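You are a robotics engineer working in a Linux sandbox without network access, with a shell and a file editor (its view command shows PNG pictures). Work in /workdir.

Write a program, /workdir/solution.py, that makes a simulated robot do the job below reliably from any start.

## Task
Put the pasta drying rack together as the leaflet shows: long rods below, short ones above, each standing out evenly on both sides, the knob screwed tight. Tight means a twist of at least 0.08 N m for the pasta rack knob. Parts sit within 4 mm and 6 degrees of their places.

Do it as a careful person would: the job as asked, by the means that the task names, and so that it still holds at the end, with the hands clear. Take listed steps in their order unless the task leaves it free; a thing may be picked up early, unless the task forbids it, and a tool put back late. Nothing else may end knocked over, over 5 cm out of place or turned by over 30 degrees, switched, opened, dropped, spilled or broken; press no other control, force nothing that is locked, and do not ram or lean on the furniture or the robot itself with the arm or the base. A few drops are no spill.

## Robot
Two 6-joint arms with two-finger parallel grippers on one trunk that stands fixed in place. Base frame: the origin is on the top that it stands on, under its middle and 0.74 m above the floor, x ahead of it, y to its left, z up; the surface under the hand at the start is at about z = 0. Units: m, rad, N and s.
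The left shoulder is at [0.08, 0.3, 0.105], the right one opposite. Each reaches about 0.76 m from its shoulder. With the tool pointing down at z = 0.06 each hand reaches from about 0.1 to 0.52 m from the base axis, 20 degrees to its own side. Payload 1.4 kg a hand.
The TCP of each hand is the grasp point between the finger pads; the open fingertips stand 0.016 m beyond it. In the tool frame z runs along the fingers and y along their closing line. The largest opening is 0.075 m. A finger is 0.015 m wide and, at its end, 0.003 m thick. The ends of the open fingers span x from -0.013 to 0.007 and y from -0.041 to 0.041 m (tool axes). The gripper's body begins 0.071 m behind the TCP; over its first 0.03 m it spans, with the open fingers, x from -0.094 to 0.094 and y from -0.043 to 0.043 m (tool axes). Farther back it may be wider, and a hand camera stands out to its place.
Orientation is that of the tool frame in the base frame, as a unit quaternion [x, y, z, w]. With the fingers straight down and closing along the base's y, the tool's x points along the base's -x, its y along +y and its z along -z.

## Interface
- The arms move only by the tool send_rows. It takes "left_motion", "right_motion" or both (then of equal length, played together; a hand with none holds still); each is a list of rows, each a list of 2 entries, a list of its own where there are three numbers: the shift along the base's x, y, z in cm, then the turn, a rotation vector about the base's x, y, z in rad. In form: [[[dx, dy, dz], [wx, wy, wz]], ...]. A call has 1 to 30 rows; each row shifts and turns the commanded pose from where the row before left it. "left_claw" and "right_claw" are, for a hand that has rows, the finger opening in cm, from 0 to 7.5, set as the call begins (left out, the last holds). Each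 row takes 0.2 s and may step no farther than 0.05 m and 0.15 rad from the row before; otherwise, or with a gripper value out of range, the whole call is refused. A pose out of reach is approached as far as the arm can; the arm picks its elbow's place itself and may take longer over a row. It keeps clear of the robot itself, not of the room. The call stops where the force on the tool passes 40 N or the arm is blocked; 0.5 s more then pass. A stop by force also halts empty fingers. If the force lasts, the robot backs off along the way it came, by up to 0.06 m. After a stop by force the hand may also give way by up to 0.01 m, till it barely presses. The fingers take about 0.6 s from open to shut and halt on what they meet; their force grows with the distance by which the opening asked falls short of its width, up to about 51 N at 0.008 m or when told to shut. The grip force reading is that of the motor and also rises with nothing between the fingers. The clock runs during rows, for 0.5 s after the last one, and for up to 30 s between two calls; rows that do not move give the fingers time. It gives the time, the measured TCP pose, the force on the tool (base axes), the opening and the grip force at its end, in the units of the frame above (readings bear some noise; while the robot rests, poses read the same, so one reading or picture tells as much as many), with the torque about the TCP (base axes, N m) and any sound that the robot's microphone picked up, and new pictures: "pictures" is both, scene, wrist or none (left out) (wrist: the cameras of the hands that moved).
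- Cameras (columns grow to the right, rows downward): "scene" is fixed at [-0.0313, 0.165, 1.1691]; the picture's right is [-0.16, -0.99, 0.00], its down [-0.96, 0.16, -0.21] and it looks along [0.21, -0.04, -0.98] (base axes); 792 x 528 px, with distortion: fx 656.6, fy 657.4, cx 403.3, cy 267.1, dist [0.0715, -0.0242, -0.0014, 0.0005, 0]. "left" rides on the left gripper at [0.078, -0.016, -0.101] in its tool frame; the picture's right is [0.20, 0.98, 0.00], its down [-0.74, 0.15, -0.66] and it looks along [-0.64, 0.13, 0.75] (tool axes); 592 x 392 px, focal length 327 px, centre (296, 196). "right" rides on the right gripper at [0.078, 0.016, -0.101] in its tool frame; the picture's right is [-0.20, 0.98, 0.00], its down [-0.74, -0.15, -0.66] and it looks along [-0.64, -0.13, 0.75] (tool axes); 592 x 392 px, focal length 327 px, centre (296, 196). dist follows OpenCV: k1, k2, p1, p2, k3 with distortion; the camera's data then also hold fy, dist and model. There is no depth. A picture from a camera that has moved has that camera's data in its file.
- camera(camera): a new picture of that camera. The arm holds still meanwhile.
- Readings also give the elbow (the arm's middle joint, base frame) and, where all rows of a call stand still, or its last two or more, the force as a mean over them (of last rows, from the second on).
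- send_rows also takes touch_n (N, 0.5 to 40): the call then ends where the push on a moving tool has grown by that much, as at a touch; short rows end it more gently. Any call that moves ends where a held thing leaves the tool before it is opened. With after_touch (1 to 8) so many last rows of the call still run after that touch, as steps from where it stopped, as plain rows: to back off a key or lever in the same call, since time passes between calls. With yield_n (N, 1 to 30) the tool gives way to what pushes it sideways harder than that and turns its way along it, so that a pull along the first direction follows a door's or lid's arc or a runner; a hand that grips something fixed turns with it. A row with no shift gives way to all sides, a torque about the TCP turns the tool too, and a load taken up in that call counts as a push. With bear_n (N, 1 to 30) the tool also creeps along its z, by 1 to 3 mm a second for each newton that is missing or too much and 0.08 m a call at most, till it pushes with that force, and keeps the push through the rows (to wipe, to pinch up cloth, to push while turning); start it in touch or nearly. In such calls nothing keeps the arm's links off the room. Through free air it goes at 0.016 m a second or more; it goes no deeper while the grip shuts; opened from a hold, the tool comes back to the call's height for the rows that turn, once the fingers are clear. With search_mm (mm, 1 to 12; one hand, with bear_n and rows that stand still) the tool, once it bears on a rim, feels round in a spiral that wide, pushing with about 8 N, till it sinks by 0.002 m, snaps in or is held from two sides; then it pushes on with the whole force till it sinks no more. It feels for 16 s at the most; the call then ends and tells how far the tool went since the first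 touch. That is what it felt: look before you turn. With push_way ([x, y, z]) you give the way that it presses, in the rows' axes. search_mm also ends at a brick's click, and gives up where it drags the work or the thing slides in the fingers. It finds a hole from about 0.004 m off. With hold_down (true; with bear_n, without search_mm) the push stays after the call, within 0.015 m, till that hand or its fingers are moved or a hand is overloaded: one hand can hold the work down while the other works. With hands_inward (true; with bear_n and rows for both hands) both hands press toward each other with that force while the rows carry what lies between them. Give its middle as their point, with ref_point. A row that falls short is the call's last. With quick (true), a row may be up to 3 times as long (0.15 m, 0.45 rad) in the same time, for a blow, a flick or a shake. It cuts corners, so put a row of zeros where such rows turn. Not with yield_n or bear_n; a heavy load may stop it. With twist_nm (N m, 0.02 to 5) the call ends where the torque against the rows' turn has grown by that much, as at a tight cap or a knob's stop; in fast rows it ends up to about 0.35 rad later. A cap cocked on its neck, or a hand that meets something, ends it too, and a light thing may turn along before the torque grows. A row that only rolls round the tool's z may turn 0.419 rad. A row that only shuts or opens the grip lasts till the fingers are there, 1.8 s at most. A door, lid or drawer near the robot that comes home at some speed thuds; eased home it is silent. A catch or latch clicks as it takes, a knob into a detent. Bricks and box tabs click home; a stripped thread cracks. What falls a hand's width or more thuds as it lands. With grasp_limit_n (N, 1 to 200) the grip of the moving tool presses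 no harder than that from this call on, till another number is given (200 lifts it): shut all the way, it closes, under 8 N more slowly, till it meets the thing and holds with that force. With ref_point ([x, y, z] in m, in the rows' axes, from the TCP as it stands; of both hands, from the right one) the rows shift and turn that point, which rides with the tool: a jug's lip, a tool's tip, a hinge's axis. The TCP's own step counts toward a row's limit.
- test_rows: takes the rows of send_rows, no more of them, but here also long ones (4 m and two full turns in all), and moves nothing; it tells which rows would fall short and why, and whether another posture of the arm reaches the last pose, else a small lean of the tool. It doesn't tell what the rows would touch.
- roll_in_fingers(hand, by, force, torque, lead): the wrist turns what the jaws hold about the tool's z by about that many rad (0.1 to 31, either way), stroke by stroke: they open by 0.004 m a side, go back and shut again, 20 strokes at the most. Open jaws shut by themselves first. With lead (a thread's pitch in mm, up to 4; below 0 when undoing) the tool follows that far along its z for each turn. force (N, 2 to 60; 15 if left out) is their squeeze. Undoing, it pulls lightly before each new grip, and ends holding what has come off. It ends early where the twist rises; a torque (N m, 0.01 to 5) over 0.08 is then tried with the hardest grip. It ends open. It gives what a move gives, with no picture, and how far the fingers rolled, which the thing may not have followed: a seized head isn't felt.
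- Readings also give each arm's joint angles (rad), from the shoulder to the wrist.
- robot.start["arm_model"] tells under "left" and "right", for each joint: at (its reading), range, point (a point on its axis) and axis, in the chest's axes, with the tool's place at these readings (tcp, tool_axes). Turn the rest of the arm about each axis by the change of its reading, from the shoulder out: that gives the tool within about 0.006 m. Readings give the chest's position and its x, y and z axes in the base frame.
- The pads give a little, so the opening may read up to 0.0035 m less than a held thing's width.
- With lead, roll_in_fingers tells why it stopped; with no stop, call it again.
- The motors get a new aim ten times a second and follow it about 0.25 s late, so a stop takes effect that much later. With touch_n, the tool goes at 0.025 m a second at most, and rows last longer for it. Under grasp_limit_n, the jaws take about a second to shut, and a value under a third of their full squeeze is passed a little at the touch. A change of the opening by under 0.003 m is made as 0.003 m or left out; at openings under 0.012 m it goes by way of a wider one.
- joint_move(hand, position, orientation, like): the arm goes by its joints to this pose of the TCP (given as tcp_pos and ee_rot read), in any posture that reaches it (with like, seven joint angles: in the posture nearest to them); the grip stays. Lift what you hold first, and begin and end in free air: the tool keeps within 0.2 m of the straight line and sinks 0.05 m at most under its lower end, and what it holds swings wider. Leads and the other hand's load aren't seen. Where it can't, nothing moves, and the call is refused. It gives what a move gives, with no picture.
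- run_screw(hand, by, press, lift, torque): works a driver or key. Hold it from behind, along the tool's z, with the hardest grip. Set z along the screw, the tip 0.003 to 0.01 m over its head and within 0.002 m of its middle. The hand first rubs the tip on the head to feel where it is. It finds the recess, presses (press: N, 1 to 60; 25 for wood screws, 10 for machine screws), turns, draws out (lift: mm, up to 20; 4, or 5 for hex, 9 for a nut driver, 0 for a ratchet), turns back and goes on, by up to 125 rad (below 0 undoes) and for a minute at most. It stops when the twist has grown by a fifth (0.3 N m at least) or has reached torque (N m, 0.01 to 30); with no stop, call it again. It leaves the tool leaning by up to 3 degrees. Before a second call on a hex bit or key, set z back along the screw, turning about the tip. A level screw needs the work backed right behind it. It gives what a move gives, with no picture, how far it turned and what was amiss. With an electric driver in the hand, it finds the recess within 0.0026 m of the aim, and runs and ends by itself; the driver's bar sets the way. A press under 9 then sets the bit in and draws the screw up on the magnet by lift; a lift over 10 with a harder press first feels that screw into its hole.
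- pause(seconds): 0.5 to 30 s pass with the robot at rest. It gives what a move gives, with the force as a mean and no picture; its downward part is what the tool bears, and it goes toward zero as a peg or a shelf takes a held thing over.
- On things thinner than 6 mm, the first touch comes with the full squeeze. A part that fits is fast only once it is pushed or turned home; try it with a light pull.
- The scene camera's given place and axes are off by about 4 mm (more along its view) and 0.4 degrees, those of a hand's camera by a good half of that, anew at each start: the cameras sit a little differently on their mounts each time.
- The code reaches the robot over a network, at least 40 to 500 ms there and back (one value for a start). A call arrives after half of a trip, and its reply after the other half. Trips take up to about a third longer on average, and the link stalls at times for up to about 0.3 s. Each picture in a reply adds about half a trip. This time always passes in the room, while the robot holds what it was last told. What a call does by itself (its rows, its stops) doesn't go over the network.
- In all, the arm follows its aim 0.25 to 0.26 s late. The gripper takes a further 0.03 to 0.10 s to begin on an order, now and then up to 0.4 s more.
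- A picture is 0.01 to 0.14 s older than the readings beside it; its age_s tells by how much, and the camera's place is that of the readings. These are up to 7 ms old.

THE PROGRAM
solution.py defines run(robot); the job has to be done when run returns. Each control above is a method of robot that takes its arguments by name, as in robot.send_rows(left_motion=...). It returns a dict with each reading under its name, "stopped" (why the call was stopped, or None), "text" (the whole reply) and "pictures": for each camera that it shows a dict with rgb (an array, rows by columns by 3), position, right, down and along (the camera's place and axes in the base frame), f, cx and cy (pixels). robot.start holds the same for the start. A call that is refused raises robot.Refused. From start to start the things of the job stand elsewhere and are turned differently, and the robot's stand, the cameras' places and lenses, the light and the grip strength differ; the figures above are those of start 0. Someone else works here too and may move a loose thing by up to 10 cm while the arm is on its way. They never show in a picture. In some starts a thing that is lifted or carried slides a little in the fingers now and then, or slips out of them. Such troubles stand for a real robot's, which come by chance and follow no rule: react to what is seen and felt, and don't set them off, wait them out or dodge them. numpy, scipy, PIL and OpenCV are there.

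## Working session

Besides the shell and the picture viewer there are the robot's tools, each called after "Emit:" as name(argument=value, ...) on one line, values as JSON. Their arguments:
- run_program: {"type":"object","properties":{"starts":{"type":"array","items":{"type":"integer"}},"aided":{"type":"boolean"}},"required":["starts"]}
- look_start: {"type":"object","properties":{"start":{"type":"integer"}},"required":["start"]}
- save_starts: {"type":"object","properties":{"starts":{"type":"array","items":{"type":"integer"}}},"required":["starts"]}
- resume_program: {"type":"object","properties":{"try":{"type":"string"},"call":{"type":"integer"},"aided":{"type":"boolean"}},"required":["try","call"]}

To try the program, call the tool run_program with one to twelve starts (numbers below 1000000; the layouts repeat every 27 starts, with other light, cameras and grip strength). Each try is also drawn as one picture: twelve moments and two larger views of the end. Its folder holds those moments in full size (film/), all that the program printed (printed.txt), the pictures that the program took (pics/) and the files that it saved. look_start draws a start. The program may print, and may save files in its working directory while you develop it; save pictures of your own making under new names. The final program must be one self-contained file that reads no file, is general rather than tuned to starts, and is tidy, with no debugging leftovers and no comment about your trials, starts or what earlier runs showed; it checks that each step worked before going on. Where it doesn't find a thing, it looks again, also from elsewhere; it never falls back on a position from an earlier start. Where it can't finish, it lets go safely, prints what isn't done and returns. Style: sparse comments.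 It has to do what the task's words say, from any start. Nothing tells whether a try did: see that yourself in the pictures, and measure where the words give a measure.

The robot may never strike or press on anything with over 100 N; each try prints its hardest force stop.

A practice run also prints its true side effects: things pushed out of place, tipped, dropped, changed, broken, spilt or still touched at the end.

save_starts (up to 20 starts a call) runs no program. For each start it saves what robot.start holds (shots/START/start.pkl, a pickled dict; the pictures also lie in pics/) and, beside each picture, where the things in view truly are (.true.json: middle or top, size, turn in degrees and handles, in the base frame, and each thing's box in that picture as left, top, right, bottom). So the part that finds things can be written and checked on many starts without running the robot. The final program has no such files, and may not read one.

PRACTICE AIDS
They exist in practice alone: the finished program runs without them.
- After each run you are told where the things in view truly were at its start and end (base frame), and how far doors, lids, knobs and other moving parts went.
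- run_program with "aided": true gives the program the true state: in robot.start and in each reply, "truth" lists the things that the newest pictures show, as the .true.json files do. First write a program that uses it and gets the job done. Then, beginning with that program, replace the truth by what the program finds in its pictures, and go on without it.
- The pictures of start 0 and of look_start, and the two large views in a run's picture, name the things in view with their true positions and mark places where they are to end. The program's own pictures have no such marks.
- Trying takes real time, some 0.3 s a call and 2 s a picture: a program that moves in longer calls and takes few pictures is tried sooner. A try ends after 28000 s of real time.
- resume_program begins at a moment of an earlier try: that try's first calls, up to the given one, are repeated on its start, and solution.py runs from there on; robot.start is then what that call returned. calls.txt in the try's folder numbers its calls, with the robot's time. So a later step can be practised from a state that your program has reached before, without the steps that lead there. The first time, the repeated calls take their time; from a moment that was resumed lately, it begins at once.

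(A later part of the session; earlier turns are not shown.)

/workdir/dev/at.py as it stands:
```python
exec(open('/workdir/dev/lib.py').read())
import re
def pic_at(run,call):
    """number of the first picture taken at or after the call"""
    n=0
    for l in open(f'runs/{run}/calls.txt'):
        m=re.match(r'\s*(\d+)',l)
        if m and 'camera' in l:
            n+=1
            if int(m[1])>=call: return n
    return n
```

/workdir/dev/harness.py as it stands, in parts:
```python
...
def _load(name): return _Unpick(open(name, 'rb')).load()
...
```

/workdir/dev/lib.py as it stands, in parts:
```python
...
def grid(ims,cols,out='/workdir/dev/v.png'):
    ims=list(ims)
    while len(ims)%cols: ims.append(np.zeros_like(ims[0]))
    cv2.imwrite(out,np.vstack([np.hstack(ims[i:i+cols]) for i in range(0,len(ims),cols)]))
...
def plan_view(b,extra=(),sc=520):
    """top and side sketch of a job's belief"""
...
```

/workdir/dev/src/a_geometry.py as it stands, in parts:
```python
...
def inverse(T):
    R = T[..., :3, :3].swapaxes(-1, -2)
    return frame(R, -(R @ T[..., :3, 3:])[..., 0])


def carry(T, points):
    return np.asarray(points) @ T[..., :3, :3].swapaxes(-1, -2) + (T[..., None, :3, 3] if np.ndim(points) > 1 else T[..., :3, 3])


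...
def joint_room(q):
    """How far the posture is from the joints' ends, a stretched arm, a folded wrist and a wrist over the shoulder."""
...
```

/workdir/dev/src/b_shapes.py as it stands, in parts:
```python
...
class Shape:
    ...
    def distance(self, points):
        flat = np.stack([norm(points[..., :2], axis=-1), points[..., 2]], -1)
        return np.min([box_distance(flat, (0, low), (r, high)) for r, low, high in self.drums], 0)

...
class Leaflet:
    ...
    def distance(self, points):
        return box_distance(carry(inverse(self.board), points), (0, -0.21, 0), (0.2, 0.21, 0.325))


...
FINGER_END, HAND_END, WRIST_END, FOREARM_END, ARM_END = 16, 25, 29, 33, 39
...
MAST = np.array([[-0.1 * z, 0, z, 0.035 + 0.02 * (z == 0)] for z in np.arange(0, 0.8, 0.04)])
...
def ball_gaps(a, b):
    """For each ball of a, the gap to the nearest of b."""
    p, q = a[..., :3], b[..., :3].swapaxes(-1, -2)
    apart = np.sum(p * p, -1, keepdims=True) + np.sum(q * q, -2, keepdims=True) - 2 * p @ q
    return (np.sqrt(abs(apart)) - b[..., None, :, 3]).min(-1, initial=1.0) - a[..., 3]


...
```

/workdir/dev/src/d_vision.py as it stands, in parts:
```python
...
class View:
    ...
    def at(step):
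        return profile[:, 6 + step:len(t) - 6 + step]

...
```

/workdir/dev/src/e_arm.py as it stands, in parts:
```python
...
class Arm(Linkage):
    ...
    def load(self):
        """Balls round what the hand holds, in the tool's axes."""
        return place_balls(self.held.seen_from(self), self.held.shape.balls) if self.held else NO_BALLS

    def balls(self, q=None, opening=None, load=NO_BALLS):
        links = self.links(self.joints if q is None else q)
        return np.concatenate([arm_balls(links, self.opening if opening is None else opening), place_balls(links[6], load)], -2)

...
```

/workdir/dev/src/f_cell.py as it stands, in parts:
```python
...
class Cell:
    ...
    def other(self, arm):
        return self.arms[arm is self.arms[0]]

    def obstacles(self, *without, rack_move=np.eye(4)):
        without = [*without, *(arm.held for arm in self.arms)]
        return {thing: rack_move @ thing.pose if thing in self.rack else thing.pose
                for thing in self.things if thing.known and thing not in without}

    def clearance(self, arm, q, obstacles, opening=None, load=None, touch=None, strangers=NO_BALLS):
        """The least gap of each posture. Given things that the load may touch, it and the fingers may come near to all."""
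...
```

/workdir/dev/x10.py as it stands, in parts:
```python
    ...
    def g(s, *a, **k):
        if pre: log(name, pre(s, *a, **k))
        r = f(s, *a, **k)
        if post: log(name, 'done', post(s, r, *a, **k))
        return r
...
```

```bash
cd /workdir && cat > dev/t28.py <<'E'
exec(open('/workdir/dev/at.py').read())
ims=[]
for spec in sys.argv[1:]:
    run,call=spec.split(':'); i=pic_at(run,int(call)+1); b=_load(f'runs/{run}/dbg/{i:03d}.pkl')[0]; ims.append(plan_view(b))
    for a in b.arms:
        o=b.other(a); B=a.balls(load=a.load())[:ARM_END-2]; g=ball_gaps(B,MAST); h=ball_gaps(B,o.balls(load=o.load()))
        th={t.name:(t.shape.distance(carry(inverse(T),B[:,:3]))-B[:,3]) for t,T in b.obstacles().items()}; k=min(th,key=lambda k:th[k].min())
        print(spec,i,a.name,np.round(a.joints,2),'room',round(joint_room(a.joints),2),'clear',np.round(b.clearance(a,a.joints,b.obstacles())*1e3),'mast',g.argmin(),round(g.min()*1e3),np.round(B[g.argmin()]*1e3),'other',h.argmin(),round(h.min()*1e3),k,th[k].argmin(),round(th[k].min()*1e3))
grid(ims,3); im=cv2.imread('dev/v.png'); cv2.imwrite('dev/v.png',cv2.resize(im,None,fx=0.7,fy=0.7,interpolation=cv2.INTER_AREA))
E
python dev/t28.py 027_start14:481 027_start14:487 027_start8:495 027_start22:479 027_start23:718 027_start2:129; python - <<'E'
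import pickle; s=pickle.load(open('/workdir/shots/0/start.pkl','rb')); print([k for k in s]); print(s['arm_model'].keys())
E
```

```text
027_start14:481 171 left [-1.41 -0.52  2.65  0.28  0.06 -0.02] room 0.2 clear 13.0 mast 8 34 [76. 45. 32.  5.] other 27 149 short rod 26 42
027_start14:481 171 right [ 0.68  0.03  1.61  0.45 -1.13 -1.55] room 0.29 clear 57.0 mast 33 213 [  74. -282.  366.   55.] other 4 149 post 0 57
027_start14:487 173 left [-1.4   0.85  1.05  0.57 -0.5  -0.54] room 0.3 clear 29.0 mast 33 62 [ 95.  89. 276.  55.] other 16 26 short rod 34 33
027_start14:487 173 right [-0.   -0.46  1.26  1.29 -0.01  0.  ] room 0.21 clear 98.0 mast 33 211 [ -45. -300.  337.   55.] other 36 55 short rods 36 202
027_start8:495 168 left [-0.   -0.6   1.66  1.25 -0.   -0.  ] room 0.23 clear 85.0 mast 33 215 [-76. 302. 316.  55.] other 36 33 long rods 36 181
027_start8:495 168 right [1.49 0.57 1.55 0.3  0.38 0.41] room 0.21 clear 16.0 mast 31 26 [ 64. -22. 329.  38.] other 6 9 long rods 8 59
027_start22:479 161 left [-0.61  0.32  1.17  0.9   0.36  1.44] room 0.62 clear 131.0 mast 33 203 [130. 242. 355.  55.] other 13 33 long rods 36 162
027_start22:479 161 right [ 1.15  0.95  1.    1.32  0.74 -1.42] room 0.22 clear 28.0 mast 33 105 [150. -86. 258.  55.] other 22 33 knob 0 28
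027_start23:718 233 left [-0.72  0.69  1.55 -1.12  1.18  1.77] room 0.24 clear 55.0 mast 35 214 [160. 230. 208.  43.] other 1 177 short rod 15 55
027_start23:718 233 right [-1.04 -0.73  2.2   1.37 -0.99  1.66] room 0.17 clear 38.0 mast 33 72 [ -28. -161.  299.   55.] other 8 177 short rod 1 38
027_start2:129 46 left [-1.5   0.63  2.36 -1.44 -1.43  1.59] room -0.01 clear 9.0 mast 28 23 [92. 27. 80. 46.] other 27 65 foot 13 9
027_start2:129 46 right [ 0.3  -0.82  2.28  0.87 -0.86  1.6 ] room 0.27 clear 90.0 mast 22 122 [  73. -150.  362.   28.] other 8 65 post 0 130
['stopped', 'text', 'time_s', 'left_tcp_pos', 'left_ee_rot', 'left_contact_force', 'left_torque', 'left_gripper_width', 'left_gripper_force', 'left_joint angles', 'left_elbow', 'right_tcp_pos', 'right_ee_rot', 'right_contact_force', 'right_torque', 'right_gripper_width', 'right_gripper_force', 'right_joint angles', 'right_elbow', 'chest position', 'chest axes', 'pictures', 'arm_model']
dict_keys(['left', 'right'])
```

View /workdir/dev/v.png

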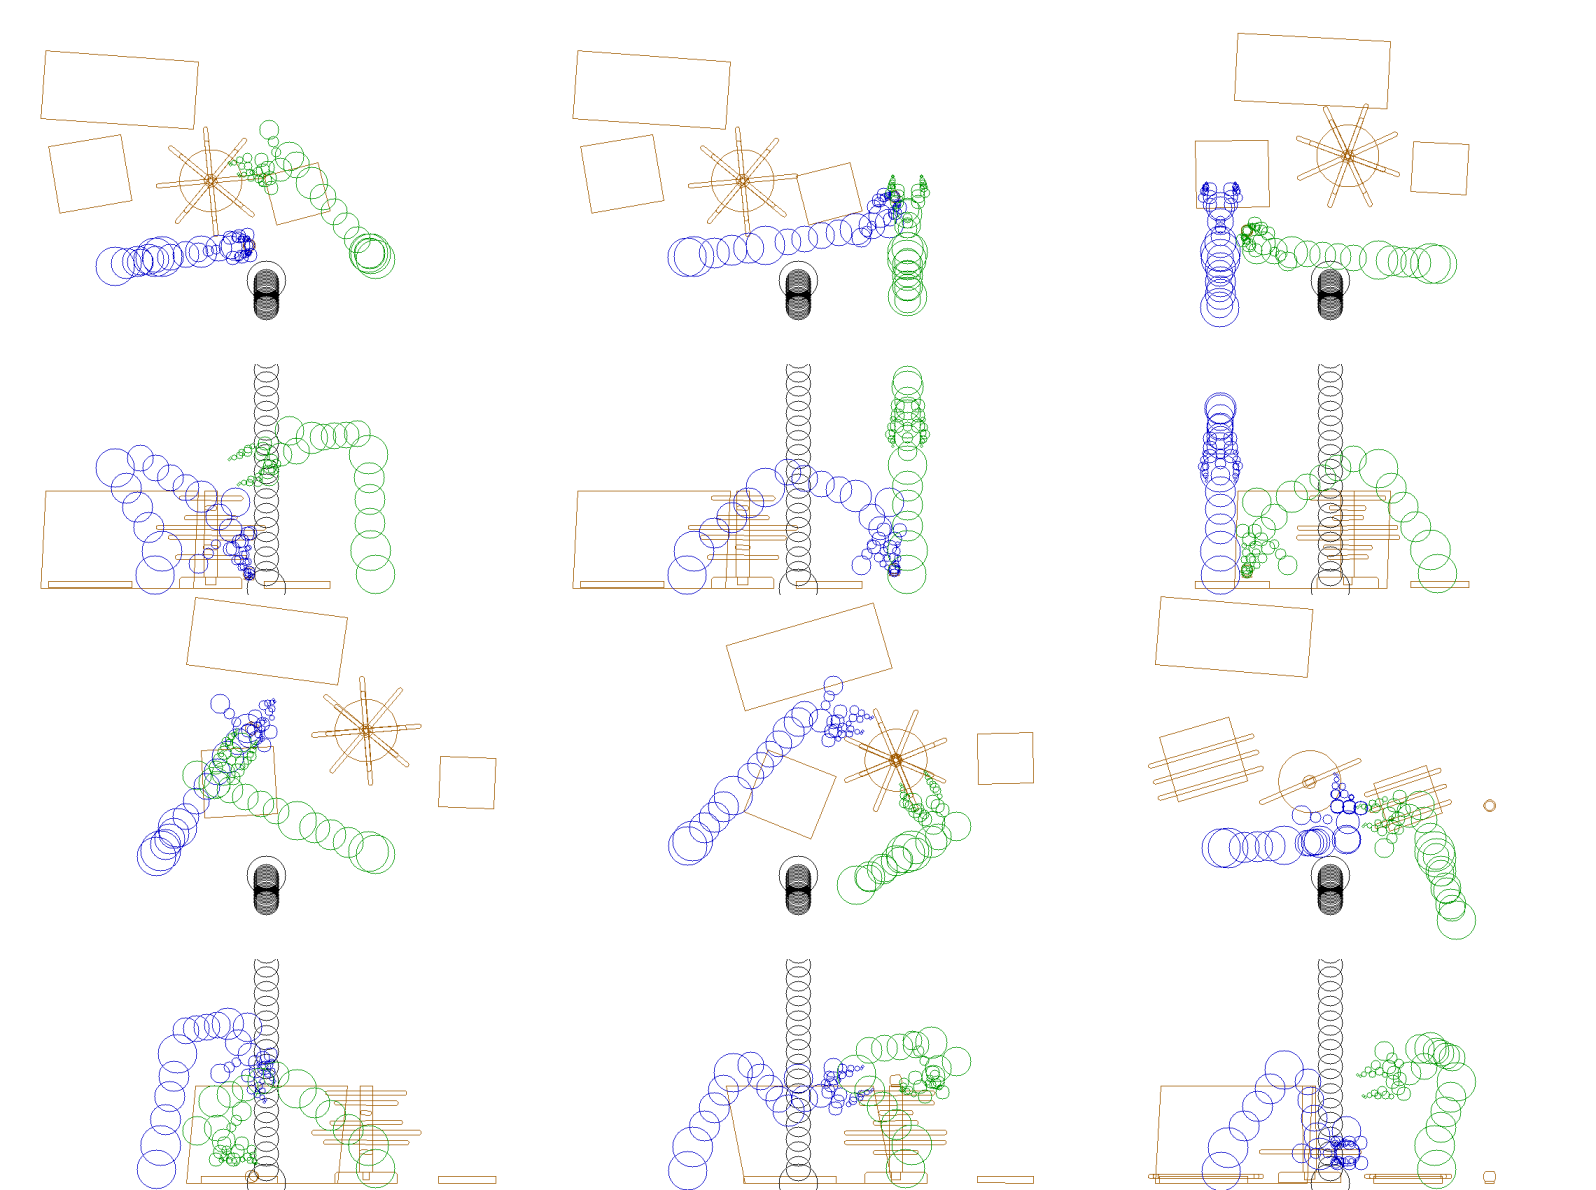

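```bash
cd /workdir && wc -l dev/src/*.py && cat dev/src/a_geometry.py dev/src/b_shapes.py dev/src/c_belief.py
```

```text
  180 dev/src/a_geometry.py
  255 dev/src/b_shapes.py
  187 dev/src/c_belief.py
  300 dev/src/d_vision.py
  119 dev/src/e_arm.py
  245 dev/src/f_cell.py
  158 dev/src/g_survey.py
  215 dev/src/h_hands.py
  281 dev/src/i_job.py
 1940 total
"""Assembles the pasta drying rack: post into the foot, seven rods from the bottom up, knob on top.

The arms' readings are some degrees off, so the program keeps one Gaussian belief over the arms' errors and the
parts' poses and refines it by fitting the parts' outlines to the edges in every picture.
"""
import itertools
from collections import namedtuple
from functools import cache

import cv2
import numpy as np
from scipy.linalg import block_diag
from scipy.spatial.transform import Rotation

MM = 1e-3
DEG = np.pi / 180
EX, EY, EZ = np.eye(3)
X, Y, Z = range(3)
norm = np.linalg.norm


class Setback(Exception):
    """A step did not work out; it may be tried again."""


# ---------------------------------------------------------------- geometry (poses are 4 x 4, or stacks of them)

def spin(vector):
    return Rotation.from_rotvec(vector).as_matrix() if np.ndim(vector) > 1 else cv2.Rodrigues(np.array(vector, float))[0]


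def spin_of(T):
    return Rotation.from_matrix(T[..., :3, :3]).as_rotvec()


def frame(R, p=np.zeros(3)):
    T = np.zeros(np.broadcast_shapes(R.shape[:-2], np.shape(p)[:-1]) + (4, 4))
    T[..., :3, :3], T[..., :3, 3], T[..., 3, 3] = R, p, 1
    return T


def shift(p):
    return frame(np.eye(3), p)


def slide(axis, distance):
    return shift(np.multiply.outer(distance, np.eye(3)[axis]))


def turn(axis, angle):
    T = shift(np.zeros(np.shape(angle) + (3,)))
    i, j = (axis + 1) % 3, (axis + 2) % 3
    T[..., i, i] = T[..., j, j] = np.cos(angle)
    T[..., j, i], T[..., i, j] = np.sin(angle), -np.sin(angle)
    return T


def about(point, T):
    return shift(point) @ T @ shift(-point)


def inverse(T):
    R = T[..., :3, :3].swapaxes(-1, -2)
    return frame(R, -(R @ T[..., :3, 3:])[..., 0])


def carry(T, points):
    return np.asarray(points) @ T[..., :3, :3].swapaxes(-1, -2) + (T[..., None, :3, 3] if np.ndim(points) > 1 else T[..., :3, 3])


def unit(v):
    return v / (norm(v, axis=-1, keepdims=True) + 1e-12)


def wrap(angle, period=2 * np.pi):
    return (angle + period / 2) % period - period / 2


def ramp(x, zero, one):
    return np.clip((x - zero) / (one - zero), 0, 1)


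def bearing(v):
    return np.arctan2(v[..., 1], v[..., 0])


def swing(a, b):
    """The shortest rotation vector that takes direction a to b."""
    axis = np.cross(a, b)
    return unit(axis) * np.arctan2(norm(axis, axis=-1), np.sum(a * b, -1))[..., None]


def gap(A, B):
    trace = np.sum(A[..., :3, :3] * B[..., :3, :3], (-1, -2))
    return norm((B - A)[..., :3, 3], axis=-1), np.arccos(np.clip((trace - 1) / 2, -1, 1))


def line(A, B):
    far, wide = gap(A, B)
    t = np.linspace(0, 1, int(far / 0.005 + wide / 0.03) + 2)[:, None]
    return frame(spin(spin_of(B @ inverse(A)) * t) @ A[:3, :3], A[:3, 3] + (B - A)[:3, 3] * t)


# ---------------------------------------------------------------- kinematics

SIDES = {'left': 1, 'right': -1}
UPPER_ARM, FOREARM, FOREARM_BEND, WRIST_LINK = 0.264, np.hypot(0.06, 0.245), np.arctan2(0.06, 0.245), 0.074
JOINT_AXES = [Z, Y, Y, Y, X, Z]
LINKS = shift([(0.02, 0, 0), (0, 0, UPPER_ARM), (-0.06, 0, 0.245), (0, 0, WRIST_LINK), (0, 0, 0), (0.044, 0, 0.1663)])
JOINT_LOW = np.array([-2.5, -1.5359, 0.035, -1.5359, -1.5359, -2.059])
JOINT_HIGH = np.array([2.5, 2.059, 3.054, 1.5359, 1.5359, 2.059])
LINK_WEIGHT = np.array([0, 14, 10, 4.5, 4, 6])


def shoulder(side):
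    return np.array([0.06, 0.3 * side, 0.105])


def chain(side, q):
    """The poses of the six links and of the tool."""
    poses, T = [], shift(shoulder(side))
    for i, axis in enumerate(JOINT_AXES):
        poses.append(T @ turn(axis, q[..., i]))
        T = poses[-1] @ LINKS[i]
    return np.array(poses + [T])


def joints_for(side, T):
    w = carry(T, -LINKS[5, :3, 3]) - shoulder(side)
    M = turn(Z, -bearing(w)) @ T
    pitch = np.arctan2(M[..., 0, 2], M[..., 2, 2]) % (2 * np.pi)
    out, up = norm(w[..., :2], axis=-1) - 0.02 - WRIST_LINK * np.sin(pitch), w[..., 2] - WRIST_LINK * np.cos(pitch)
    bend = np.arccos(np.clip((out ** 2 + up ** 2 - UPPER_ARM ** 2 - FOREARM ** 2) / (2 * UPPER_ARM * FOREARM), -1, 1))
    lift = np.arctan2(out, up) - np.arctan2(FOREARM * np.sin(bend), UPPER_ARM + FOREARM * np.cos(bend))
    elbow = bend + FOREARM_BEND
    return np.stack([bearing(w), lift, elbow, pitch - lift - elbow, -np.arcsin(np.clip(M[..., 1, 2], -1, 1)),
                     np.arctan2(M[..., 1, 0], M[..., 1, 1])], -1)


def joint_room(q):
    """How far the posture is from the joints' ends, a stretched arm, a folded wrist and a wrist over the shoulder."""
    low = np.maximum(JOINT_LOW, [-1.7, -1.3, FOREARM_BEND + 0.2, -2, -1.42, -3])
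    high = np.minimum(JOINT_HIGH, [1.7, 2, 2.85, 2, 1.42, 3])
    pitches = np.cumsum(q[..., 1:4], -1) - [0, FOREARM_BEND, 0]
    out = np.sin(pitches) @ [UPPER_ARM, FOREARM, WRIST_LINK]
    return np.min([np.minimum(q - low, high - q).min(-1), 4 * (out - 0.03), pitches[..., 2] - 0.4], 0)


def screws(side, q):
    """The tool's world twist for each joint, as columns."""
    links = chain(side, q)[:6]
    axes = links[range(6), :3, JOINT_AXES]
    return np.vstack([np.cross(links[:, :3, 3], axes).T, axes.T])


def weight_torques(side, q):
    links = chain(side, q)
    points, axes = links[:6, :3, 3], links[range(6), :3, JOINT_AXES]
    centres = (points + np.vstack([points[1:], carry(links[5], [0.02, 0, 0.16])])) / 2
    moment = np.cumsum((LINK_WEIGHT[:, None] * centres)[::-1], 0)[::-1]
    lever = moment - np.cumsum(LINK_WEIGHT[::-1])[::-1, None] * points
    return axes[:, 1] * lever[:, 0] - axes[:, 0] * lever[:, 1]


def read_joints(name, reply):
    """The joint angles in a reply, sharpened by its reading of the tool's pose."""
    side = SIDES[name]
    q = (reply[name + '_joint angles'] - np.pi / 2 * np.eye(7)[5])[[0, 1, 3, 4, 5, 6]] * [-side, 1, 1, 1, -side, -side]
    T = chain(side, q)[6]
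    off = inverse(T) @ frame(Rotation.from_quat(reply[name + '_ee_rot']).as_matrix(), reply[name + '_tcp_pos'])
    trust = np.array([8, 8, 8, 0.8, 0.8, 0.8])
    J = trust[:, None] * np.linalg.solve(twists(T), screws(side, q))
    return q + np.linalg.solve(J.T @ J + np.eye(6), J.T @ (trust * np.r_[off[:3, 3], spin_of(off)]))


def camera_mount(side):
    along, right = unit(np.array([-0.6431, 0.1332 * side, 0.7542])), unit(np.array([0.1332 * side, 0.6431, 0]))
    return frame(np.array([right, np.cross(along, right), along]).T, (0.078, -0.0161 * side, -0.1008))


# ---------------------------------------------------------------- the parts' shapes, each about its own z

FOOT_RADIUS, FOOT_HEIGHT = 0.085, 0.03
SOCKET = (0.012, 0.008)
POST_FLAT, POST_LENGTH, TENON_LENGTH, STUD_LENGTH = 0.017, 0.2368, 0.02, 0.0124
THREAD_DEPTH = 0.008  # the knob slides so far down the stud before it has to be turned
HOLE_RADIUS = 0.0062
HOLES = [slide(Z, 0.0558 + 0.027 * i) @ turn(Z, 45 * i * DEG) @ turn(Y, np.pi / 2) for i in range(7)]
ROD_RADIUS, LONG, SHORT = 0.006, 0.30, 0.22
REST_HEIGHT, REST_PITCH = 0.018, 0.046
KNOB_RADIUS, KNOB_WAIST = 0.016, 0.017
KNOB_HEAD = [(0.012, 0.005), (0.016, 0.01), (0.016, 0.024), (0.0115, 0.031)]
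KNOB_NECK = [(0.013, 0), (0.012, 0.005)]
ALL_ROUND = turn(Z, np.arange(0, 360, 15) * DEG)
OUTLINE, HOLE_RIM, CREASE = range(3)


def ring(radius, z, n=48, phase=0.0):
    a = phase + np.arange(n) * 2 * np.pi / n
    return np.c_[radius * np.cos(a), radius * np.sin(a), np.full(n, z)]


def lathe(profile, n=48, phase=0.0):
    return np.vstack([ring(r, z, n, phase) for r, z in profile])


def on_axis(*heights):
    return np.outer(heights, EZ)


def rectangle(a, b, z):
    return np.array([[a, b, z], [-a, b, z], [-a, -b, z], [a, -b, z]])


def lattice(*values):
    return np.array(list(itertools.product(*values)), float)


def loop(corners, kind):
    return corners, np.roll(corners, -1, 0), kind


def weighted(*groups):
    return np.vstack([np.c_[points, np.full(len(points), w / len(points))] for points, w in groups])


def box_distance(points, low, high):
    return norm(points - np.clip(points, low, high), axis=-1)


class Shape:
    """What a part looks like and how it can be held.

    solids: corners of its convex pieces. probes: places that show (+) or don't show (-) its colour.
    restings, yaws: how it can lie on the table. symmetries: turns that change nothing.
    holds: poses of a hand on it, of which only the firm ones do for fitting it. jaws: the opening before and in a hold.
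    """

    restings, yaws, symmetries, firm = [np.eye(4)], [0], turn(Z, np.array([0, np.pi])), True

    def __init__(self, colour, solids, probes, width=0.0, weight=0.0):
        self.colour, self.solids, self.probes, self.width, self.weight = colour, solids, probes, width, weight
        self.jaws = width + 0.026, 0
        self.drums = [(norm(s[:, :2], axis=1).max(), s[:, 2].min(), s[:, 2].max()) for s in solids]
        self.middle = solids[0].mean(0)
        self.balls = np.array([[0, 0, z, r] for r, low, high in self.drums
                               for z in np.linspace(low + 0.6 * r, high - 0.6 * r, int((high - low) / 0.018) + 1)])

    def marks(self, eye):
        """Edges on the first solid's faces, as seen from eye."""
        return []

    def distance(self, points):
        flat = np.stack([norm(points[..., :2], axis=-1), points[..., 2]], -1)
        return np.min([box_distance(flat, (0, low), (r, high)) for r, low, high in self.drums], 0)

    def lying(self, height):
        return slide(Z, height) @ turn(Y, np.pi / 2) @ shift(-self.middle)

    def set_holds(self, places, leans, depths, cost, rolls=(0,)):
        """Holds across the axis: at places along it (mm), leaning (degrees), with the axis so far beyond the TCP (mm)."""
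        place, lean, depth, roll, flip = (lattice(places, leans, depths, rolls, (0, 180)) * [MM, DEG, MM, DEG, DEG]).T
        holds = slide(Z, place) @ turn(Z, roll) @ turn(Y, np.pi / 2 + lean) @ turn(Z, flip) @ slide(Z, -depth)
        fits = (self.distance(carry(holds, HAND_BALLS[:, :3])) - HAND_BALLS[:, 3]).min(1) > 0.004
        self.holds, self.costs = holds[fits], (cost(place, lean) + 40 * (depth - depth.min()))[fits]


class Foot(Shape):
    def __init__(self):
        body = lathe([(FOOT_RADIUS, 0), (FOOT_RADIUS, FOOT_HEIGHT - 0.005), (FOOT_RADIUS - 0.005, FOOT_HEIGHT)], 96)
        probes = weighted((lathe([(r, FOOT_HEIGHT) for r in (0.04, 0.062, 0.072, 0.079)], 12), 1),
                          (lathe([(r, 0.018) for r in (0.091, 0.1)], 12), -0.7))
        super().__init__('wood', [body], probes)
        lean = np.array([-15, 0, 15]) * DEG
        self.holds = slide(Z, FOOT_HEIGHT) @ turn(Y, np.pi - lean) @ shift([0.003, 0, -0.006])  # fingertips in the socket
        self.costs, self.jaws = abs(lean), (0, 0.007)

    def marks(self, eye):
        return [loop(rectangle(*SOCKET, FOOT_HEIGHT), HOLE_RIM)]


class Post(Shape):
    def __init__(self):
        corner = POST_FLAT / np.cos(np.pi / 8)
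        body = lathe([(corner, 0), (corner, POST_LENGTH)], 8, np.pi / 8)
        tenon = np.vstack([rectangle(*SOCKET, 0), rectangle(*SOCKET, -TENON_LENGTH)])
        along = np.linspace(0, POST_LENGTH - 0.005, 10)
        probes = weighted((lathe([(0.011, z) for z in along], 4), 1), (lathe([(0.032, z) for z in along], 8), -0.7),
                          (on_axis(-TENON_LENGTH - 0.01, POST_LENGTH + 0.012), -0.15))
        super().__init__('wood', [body, tenon], probes, 2 * POST_FLAT, 1.4)
        self.restings, self.yaws = self.lying(POST_FLAT) @ turn(Z, np.arange(4) * np.pi / 4), np.arange(0, 360, 6) * DEG
        self.set_holds((115, 145, 175, 210), (-25, 0, 12, 28, 42), (3, 9), rolls=range(0, 180, 15),
                       cost=lambda place, lean: 3 * (place - 0.115) + 0.1 * abs(lean))
        self.firm = abs(wrap(bearing(self.holds[:, :3, 1]), np.pi / 4)) < DEG

    def lookalikes(self, T):
        return [T @ about(self.middle, turn(X, end) @ turn(Z, roll * np.pi / 4)) for end in (0, np.pi) for roll in range(4)]

    def marks(self, eye):
        def faces(i):
            return eye[0] * np.cos(i * np.pi / 4) + eye[1] * np.sin(i * np.pi / 4) - POST_FLAT

        edges = []
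        for (i, hole), side in itertools.product(enumerate(HOLES), (1, -1)):
            if faces(i + 2 - 2 * side) > 0.3 * norm(eye - hole[:3, 3]):
                edges.append(loop(carry(hole, ring(HOLE_RADIUS, side * POST_FLAT, 24)), HOLE_RIM))
        for i in range(8):
            if min(faces(i), faces(i + 1)) > 0.3 * norm(eye[:2]):
                edges.append((self.solids[0][[i]], self.solids[0][[i + 8]], CREASE))
        return edges


class Rod(Shape):
    def __init__(self, length):
        self.half = h = length / 2
        body = lathe([(0.0035, -h), (ROD_RADIUS, 0.004 - h), (ROD_RADIUS, h - 0.004), (0.0035, h)], 24)
        along = np.linspace(0.004 - h, h - 0.004, 16)
        probes = weighted((on_axis(*along), 1), (lathe([(0.015, z) for z in along[::3]], 4), -0.6),
                          (on_axis(*(s * (h + d) for s in (1, -1) for d in (0.005, 0.015, 0.03))), -0.5))
        super().__init__('rod', [body], probes, 2 * ROD_RADIUS, 0.8 * length)
        self.restings, self.yaws = [self.lying(ROD_RADIUS)], np.arange(0, 180, 3) * DEG
        self.symmetries = np.concatenate([ALL_ROUND, ALL_ROUND @ turn(X, np.pi)])
        self.set_holds(-np.linspace(48, h / MM - 16, 5), (-42, -28, -14, 0, 14, 28, 42), (3, 11),
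                       cost=lambda place, lean: 0.5 * abs(place) + 0.2 * abs(lean))

    def lookalikes(self, T):
        return [T]


class Knob(Shape):
    def __init__(self):
        rays = unit(np.delete(lattice(*[(-1, 0, 1)] * 3), 13, 0))
        probes = weighted((0.012 * rays + KNOB_WAIST * EZ, 1.1), (0.027 * rays + KNOB_WAIST * EZ, -0.8))
        super().__init__('red', [lathe(KNOB_HEAD, 32), lathe(KNOB_NECK, 32)], probes, 2 * KNOB_RADIUS, 0.2)
        self.restings, self.symmetries = [np.eye(4), self.lying(KNOB_RADIUS)], ALL_ROUND
        self.set_holds([KNOB_WAIST / MM], (5, 15, 25, 35, 45, 47, 52, 60, 75, 90), [1], cost=lambda place, lean: 0 * lean)

    def lookalikes(self, T):
        turns = [np.eye(4), turn(X, np.pi), *ALL_ROUND[::2] @ turn(Y, np.pi / 2)]
        return [shift(carry(T, self.middle)) @ R @ shift(-self.middle) for R in turns]


class Leaflet:
    """A board that leans back along x from its lower edge."""

    colour, drums, middle = 'paper', [], np.zeros(3)
    restings, yaws = [np.eye(4)], np.arange(-44, 45, 4) * DEG
    board = turn(Y, 35 * DEG)
    solids = [carry(board, lattice([0], [-0.21, 0.21], [0, 0.325]))]
    across = np.linspace(-0.2, 0.2, 11)
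    probes = weighted((carry(board, lattice([0], across, [0.012, 0.03, 0.07, 0.12, 0.2, 0.3])), 0.7),
                      (carry(board, lattice([0], [-0.2, 0.2], [0.015, 0.04, 0.07, 0.1])), 0.3),
                      (carry(board, lattice([0], [-0.25, -0.222, 0.222, 0.25], [0.015, 0.04, 0.07])), -0.3),
                      (lattice([-0.01, -0.03, -0.06], across, [0]), -0.7))

    def distance(self, points):
        return box_distance(carry(inverse(self.board), points), (0, -0.21, 0), (0.2, 0.21, 0.325))


class Rest:
    """The bars that a row of rods lies on. It is found by those rods; they point along x, the second over the origin."""

    colour, drums, middle = 'rod', [], np.zeros(3)
    restings, yaws = [np.eye(4)], np.arange(0, 180, 3) * DEG

    def __init__(self, length, count):
        rod, self.span, self.sides = Rod(length), 0.3 * length, np.array([-1.5, count - 1.5]) * REST_PITCH
        self.seats = slide(Y, (np.arange(count) - 1) * REST_PITCH) @ rod.lying(REST_HEIGHT)
        self.probes = np.vstack(place_balls(self.seats, rod.probes)) / [1, 1, 1, count]
        self.solids = [lattice([-self.span - 0.01, self.span + 0.01], self.sides, [0, REST_HEIGHT])]

    def distance(self, points):
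        folded = np.where([True, False, False], abs(points), points)
        return box_distance(folded, (self.span - 0.008, self.sides[0], 0), (self.span + 0.008, self.sides[1], REST_HEIGHT))


def hits_drum(eye, points, drum, margin):
    """Whether the sight lines from eye to the points pass through a cylinder about z."""
    radius, low, high = drum
    d = points - eye
    a, b = np.sum(d[..., :2] ** 2, -1) + 1e-12, np.sum((d * eye)[..., :2], -1)
    square = b * b - a * (np.sum(eye[..., :2] ** 2, -1) - (radius + margin) ** 2)
    root = np.sqrt(np.maximum(square, 0))
    ends = [(z - eye[..., 2]) / (d[..., 2] + 1e-12) for z in (low - margin, high + margin)]
    enter, leave = np.maximum((-b - root) / a, np.minimum(*ends)), np.minimum((-b + root) / a, np.maximum(*ends))
    return (square > 0) & (np.maximum(enter, 0) < np.minimum(leave, 1))


# ---------------------------------------------------------------- the robot's shape

FINGER = np.array([[8, 0, 17], [-8.3, 0.1, 10.8], [6.4, 2.7, 15.1], [4.2, 0.3, -4.3], [8.6, 7.3, -13.7],
                   [2.7, 3.1, -52.6], [-70.6, 2.9, -63.1], [7.7, 27.6, -59.3], [-14, 24, -78], [-16, 0, -74.4]]) * MM
SLIDER = lattice([-14], [-37, 22], [-55, -80]) * MM
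RAIL = lattice([-14], [-46, 46], [-59, -80]) * MM
OPEN = 0.075

# Balls (x, y, z, radius) that wrap a finger, the hand and, by their number in the chain, the links.
FINGER_BALLS = np.array([[3, 2, 11, 5], [-5, 2, 8, 5], [-4, 3, -4, 9], [-1, 6, -21, 10], [-21, 4, -22, 10],
                         [-4, 11, -44, 14], [-28, 7, -42, 12], [-48, 4, -49, 9]]) * MM
HAND_BALLS = np.vstack([lattice([-12, -44, -76], [-28, 28], [-77], [21]),
                        [[84, 0, -108, 28], [45, 0, -112, 16], [12, 0, -115, 14]]]) * MM
LINK_BALLS = [(5, np.array([[0, 0, 48, 34], [0, 0, 0, 37]]) * MM),
              (3, np.array([[-62, 0, 74, 42], [0, 0, 0, 46]]) * MM),
              (2, np.array([[-60, 0, z, 38] for z in (195, 145, 95, 45)]) * MM),
              (1, np.array([[0, 0, 264, 55], [0, 0, 200, 43], [0, 0, 140, 43], [0, 0, 75, 43], [0, 0, 0, 56]]) * MM),
              (0, np.array([[0, 0, -65, 54]]) * MM)]
FINGER_END, HAND_END, WRIST_END, FOREARM_END, ARM_END = 16, 25, 29, 33, 39
NO_BALLS = np.zeros((0, 4))
ARM_COLUMN = np.array([[0, 0, -65, 54], [15, 0, 0, 60], [0, 0, 70, 70], [0, 0, 140, 85], [20, 0, 220, 110], [40, 0, 330, 140]]) * MM
MAST = np.array([[-0.1 * z, 0, z, 0.035 + 0.02 * (z == 0)] for z in np.arange(0, 0.8, 0.04)])


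def gripper_solids(opening):
    finger = FINGER + EY * opening / 2
    return [piece * [1, s, 1] for piece in (finger[:7], finger[4:]) for s in (1, -1)] + [SLIDER + EY * opening / 2, RAIL]


def place_balls(T, balls):
    centres = carry(T, balls[..., :3])
    return np.concatenate([centres, np.broadcast_to(balls[..., 3:], centres[..., :1].shape)], -1)


def ball_gaps(a, b):
    """For each ball of a, the gap to the nearest of b."""
    p, q = a[..., :3], b[..., :3].swapaxes(-1, -2)
    apart = np.sum(p * p, -1, keepdims=True) + np.sum(q * q, -2, keepdims=True) - 2 * p @ q
    return (np.sqrt(abs(apart)) - b[..., None, :, 3]).min(-1, initial=1.0) - a[..., 3]


def arm_balls(links, opening):
    finger = FINGER_BALLS + [0, opening / 2, 0, 0]
    hand = np.vstack([finger, finger * [1, -1, 1, 1], HAND_BALLS])
    return np.concatenate([place_balls(links[i], balls) for i, balls in [(6, hand)] + LINK_BALLS], -2)


# ---------------------------------------------------------------- belief

def spread(move, rotate):
    """Covariance of a pose from standard deviations in mm and degrees."""
    return np.diag(np.r_[np.ones(3) * move * MM, np.ones(3) * rotate * DEG] ** 2)


def nudge(x):
    return frame(spin(x[..., 3:]), x[..., :3])


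def twists(T):
    """World twists for small shifts and turns of T in its own axes."""
    R = T[:3, :3]
    return np.block([[R, np.cross(T[:3, 3], R.T).T], [np.zeros((3, 3)), R]])


def level_doubt(T, shape, move, rotate):
    """A spread in the world's axes about the shape's middle, expressed in the axes of its pose T."""
    B = twists(inverse(T) @ shift(carry(T, shape.middle)))
    return B @ spread(np.array(move), np.array(rotate)) @ B.T


class Belief:
    def __init__(self):
        self.x, self.P, self.things = np.zeros(0), np.zeros((0, 0)), []

    @property
    def state(self):
        return self.x.copy(), self.P.copy(), [(thing.parent, thing.local) for thing in self.things]

    @state.setter
    def state(self, state):
        self.x, self.P = state[0].copy(), state[1].copy()
        for thing, place in zip(self.things, state[2]):
            thing.parent, thing.local = place

    def add(self, covariance, mean=0.0):
        n = len(self.x)
        self.x, self.P = np.r_[self.x, np.ones(len(covariance)) * mean], block_diag(self.P, covariance)
        return slice(n, len(self.x))

    def mix(self, slot, A, covariance):
        self.x[slot] = A @ self.x[slot]
        self.P[slot] = A @ self.P[slot]
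        self.P[:, slot] = self.P[:, slot] @ A.T
        self.P[slot, slot] += covariance


class Thing:
    """A pose that rides on a parent: an arm, another thing or (None) the table."""

    def __init__(self, belief, name, shape=None):
        self.belief, self.name, self.shape = belief, name, shape
        self.slot = belief.add(spread(0, 0))
        self.parent = self.local = None
        belief.things.append(self)

    @property
    def known(self):
        return self.local is not None

    @property
    def pose(self):
        T = self.local @ nudge(self.belief.x[self.slot])
        return self.parent.pose @ T if self.parent else T

    def jacobian(self):
        J = self.parent.jacobian() if self.parent else np.zeros((6, len(self.belief.x)))
        J[:, self.slot] = twists(self.pose)
        return J

    def put(self, T, doubt, parent=None):
        """Sets the world pose, with a doubt in the thing's own axes."""
        self.parent, self.local = parent, inverse(parent.pose) @ T if parent else T
        self.belief.mix(self.slot, np.zeros((6, 6)), doubt)

    def attach(self, parent, doubt):
        """Lets the thing ride on another parent from where it is."""
        T, P = self.pose, self.belief.P
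        A = np.linalg.solve(twists(T), self.jacobian() - (parent.jacobian() if parent else 0))
        self.parent, self.local, self.belief.x[self.slot] = parent, inverse(parent.pose) @ T if parent else T, 0
        P[self.slot] = A @ P
        P[:, self.slot] = P @ A.T
        P[self.slot, self.slot] += doubt

    def loosen(self, doubt):
        self.belief.P[self.slot, self.slot] += doubt

    def displace(self, change):
        """Changes the pose in the thing's own axes."""
        self.local = self.local @ nudge(self.belief.x[self.slot]) @ change
        self.belief.x[self.slot] = 0
        self.belief.mix(self.slot, twists(inverse(change)), spread(0, 0))

    def ground(self):
        """Takes it that the thing rests on the table, if it nearly seems to."""
        T, middle, belief = self.pose, self.shape.middle, self.belief
        resting = max((R @ S for R in self.shape.restings for S in self.shape.symmetries), key=lambda R: R[2, :3] @ T[2, :3])
        off = np.r_[(carry(resting, middle) - carry(T, middle))[2], swing(T[:3, :3] @ resting[2, :3], EZ)[:2]]
        J = np.linalg.solve(twists(shift(carry(T, middle))), self.jacobian())[2:5]
        trust = np.linalg.inv(J @ belief.P @ J.T + spread(0.7, 0.3)[2:5, 2:5])
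        if off @ trust @ off < 25:
            gain = belief.P @ J.T @ trust
            belief.x, belief.P = belief.x + gain @ off, belief.P - gain @ J @ belief.P

    def seen_from(self, other):
        return inverse(other.pose) @ self.pose

    def doubt_from(self, other, point=np.zeros(3)):
        """Standard deviations, along its own axes, of a point of the thing relative to another thing."""
        J = np.linalg.solve(twists(self.pose @ shift(point)), self.jacobian() - other.jacobian())[:3]
        return np.sqrt(np.diag(J @ self.belief.P @ J.T))


class Linkage:
    """An arm's true posture: its reading plus, for each joint, an offset, sag, backlash and what is left as play.

    The arm's base is a little off too, in such a way that the offsets do not shift the hand where it starts.
    """

    ERROR_MEAN = np.array([[0, -0.15, 0.3, 0, 0, 0], [0, 0.06, 0, 0.28, 0, 0.1], [0, 0.1, 0, 0.07, 0.15, 0.45],
                           [-0.11, 0, 0, 0, 0, 0]]) * DEG
    ERROR_DOUBT = np.array([[0.4, 0.6, 0.5, 3, 1.6, 2.2], [0, 0.03, 0.03, 0.12, 0.15, 0.2], [0, 0.08, 0, 0.06, 0.06, 0.12],
                            [0.05, 0.02, 0.02, 0.03, 0.04, 0.05]]) * DEG
    PLAY = np.array([0.07, 0.05, 0.04, 0.08, 0.09, 0.18]) * DEG

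    def __init__(self, belief, name, q):
        self.belief, self.name, self.side = belief, name, SIDES[name]
        self.read, self.trail, self.opening = q, np.zeros(6), OPEN
        self.terms = self.error_terms(q, self.trail)
        self.pivot = chain(self.side, q)[6][:3, 3]
        mix = np.eye(30)
        mix[24:27, :6] = -(twists(shift(-self.pivot)) @ screws(self.side, q))[:3]
        doubt = block_diag(np.diag(self.ERROR_DOUBT.ravel() ** 2), spread(1.6, [0.4, 0.55, 0.1]))
        mean = np.r_[self.ERROR_MEAN.ravel(), -1.8 * MM, 0, 0, -0.2 * DEG * self.side, -0.95 * DEG, 0]
        first = belief.add(mix @ doubt @ mix.T, mix @ mean).start
        self.errors, self.footing = slice(first, first + 24), slice(first + 24, first + 30)
        self.play = belief.add(np.diag(self.PLAY ** 2))
        self.camera = Thing(belief, name)
        self.camera.put(self.pose @ camera_mount(self.side), spread(2.3, 0.25), self)

    def error_terms(self, q, trail):
        torque = weight_torques(self.side, q)
        return np.array([np.ones(6), torque, np.tanh(torque / 0.05), trail])

    def take_reading(self, q):
        keep = np.exp(-abs(q - self.read) / 0.02)
        self.belief.mix(self.play, np.diag(keep), np.diag((1 - keep ** 2) * self.PLAY ** 2))
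        self.read, self.trail = q, np.clip(self.trail + (q - self.read) / 0.003, -1, 1)
        self.terms = self.error_terms(q, self.trail)

    def error(self, terms):
        return np.sum(terms * self.belief.x[self.errors].reshape(-1, 6), 0)

    @property
    def base(self):
        return about(self.pivot, nudge(self.belief.x[self.footing]))

    @property
    def joints(self):
        return self.read + self.error(self.terms) + self.belief.x[self.play]

    @property
    def pose(self):
        return self.links(self.joints)[6]

    def links(self, q):
        return self.base @ chain(self.side, q)

    def posture(self, T):
        return joints_for(self.side, inverse(self.base) @ T)

    def reading_for(self, q):
        """What the joints will read when they truly stand at q."""
        near = np.exp(-abs(q - self.joints) / 0.05)
        terms = self.error_terms(q - self.error(self.terms), self.trail * near)
        return q - self.error(terms) - self.belief.x[self.play] * near

    def jacobian(self):
        J = np.zeros((6, len(self.belief.x)))
        J[:, self.play] = twists(self.base) @ screws(self.side, self.joints)
        J[:, self.errors] = np.hstack([J[:, self.play] * t for t in self.terms])
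        J[:, self.footing] = twists(self.base @ shift(self.pivot))
        return J
```

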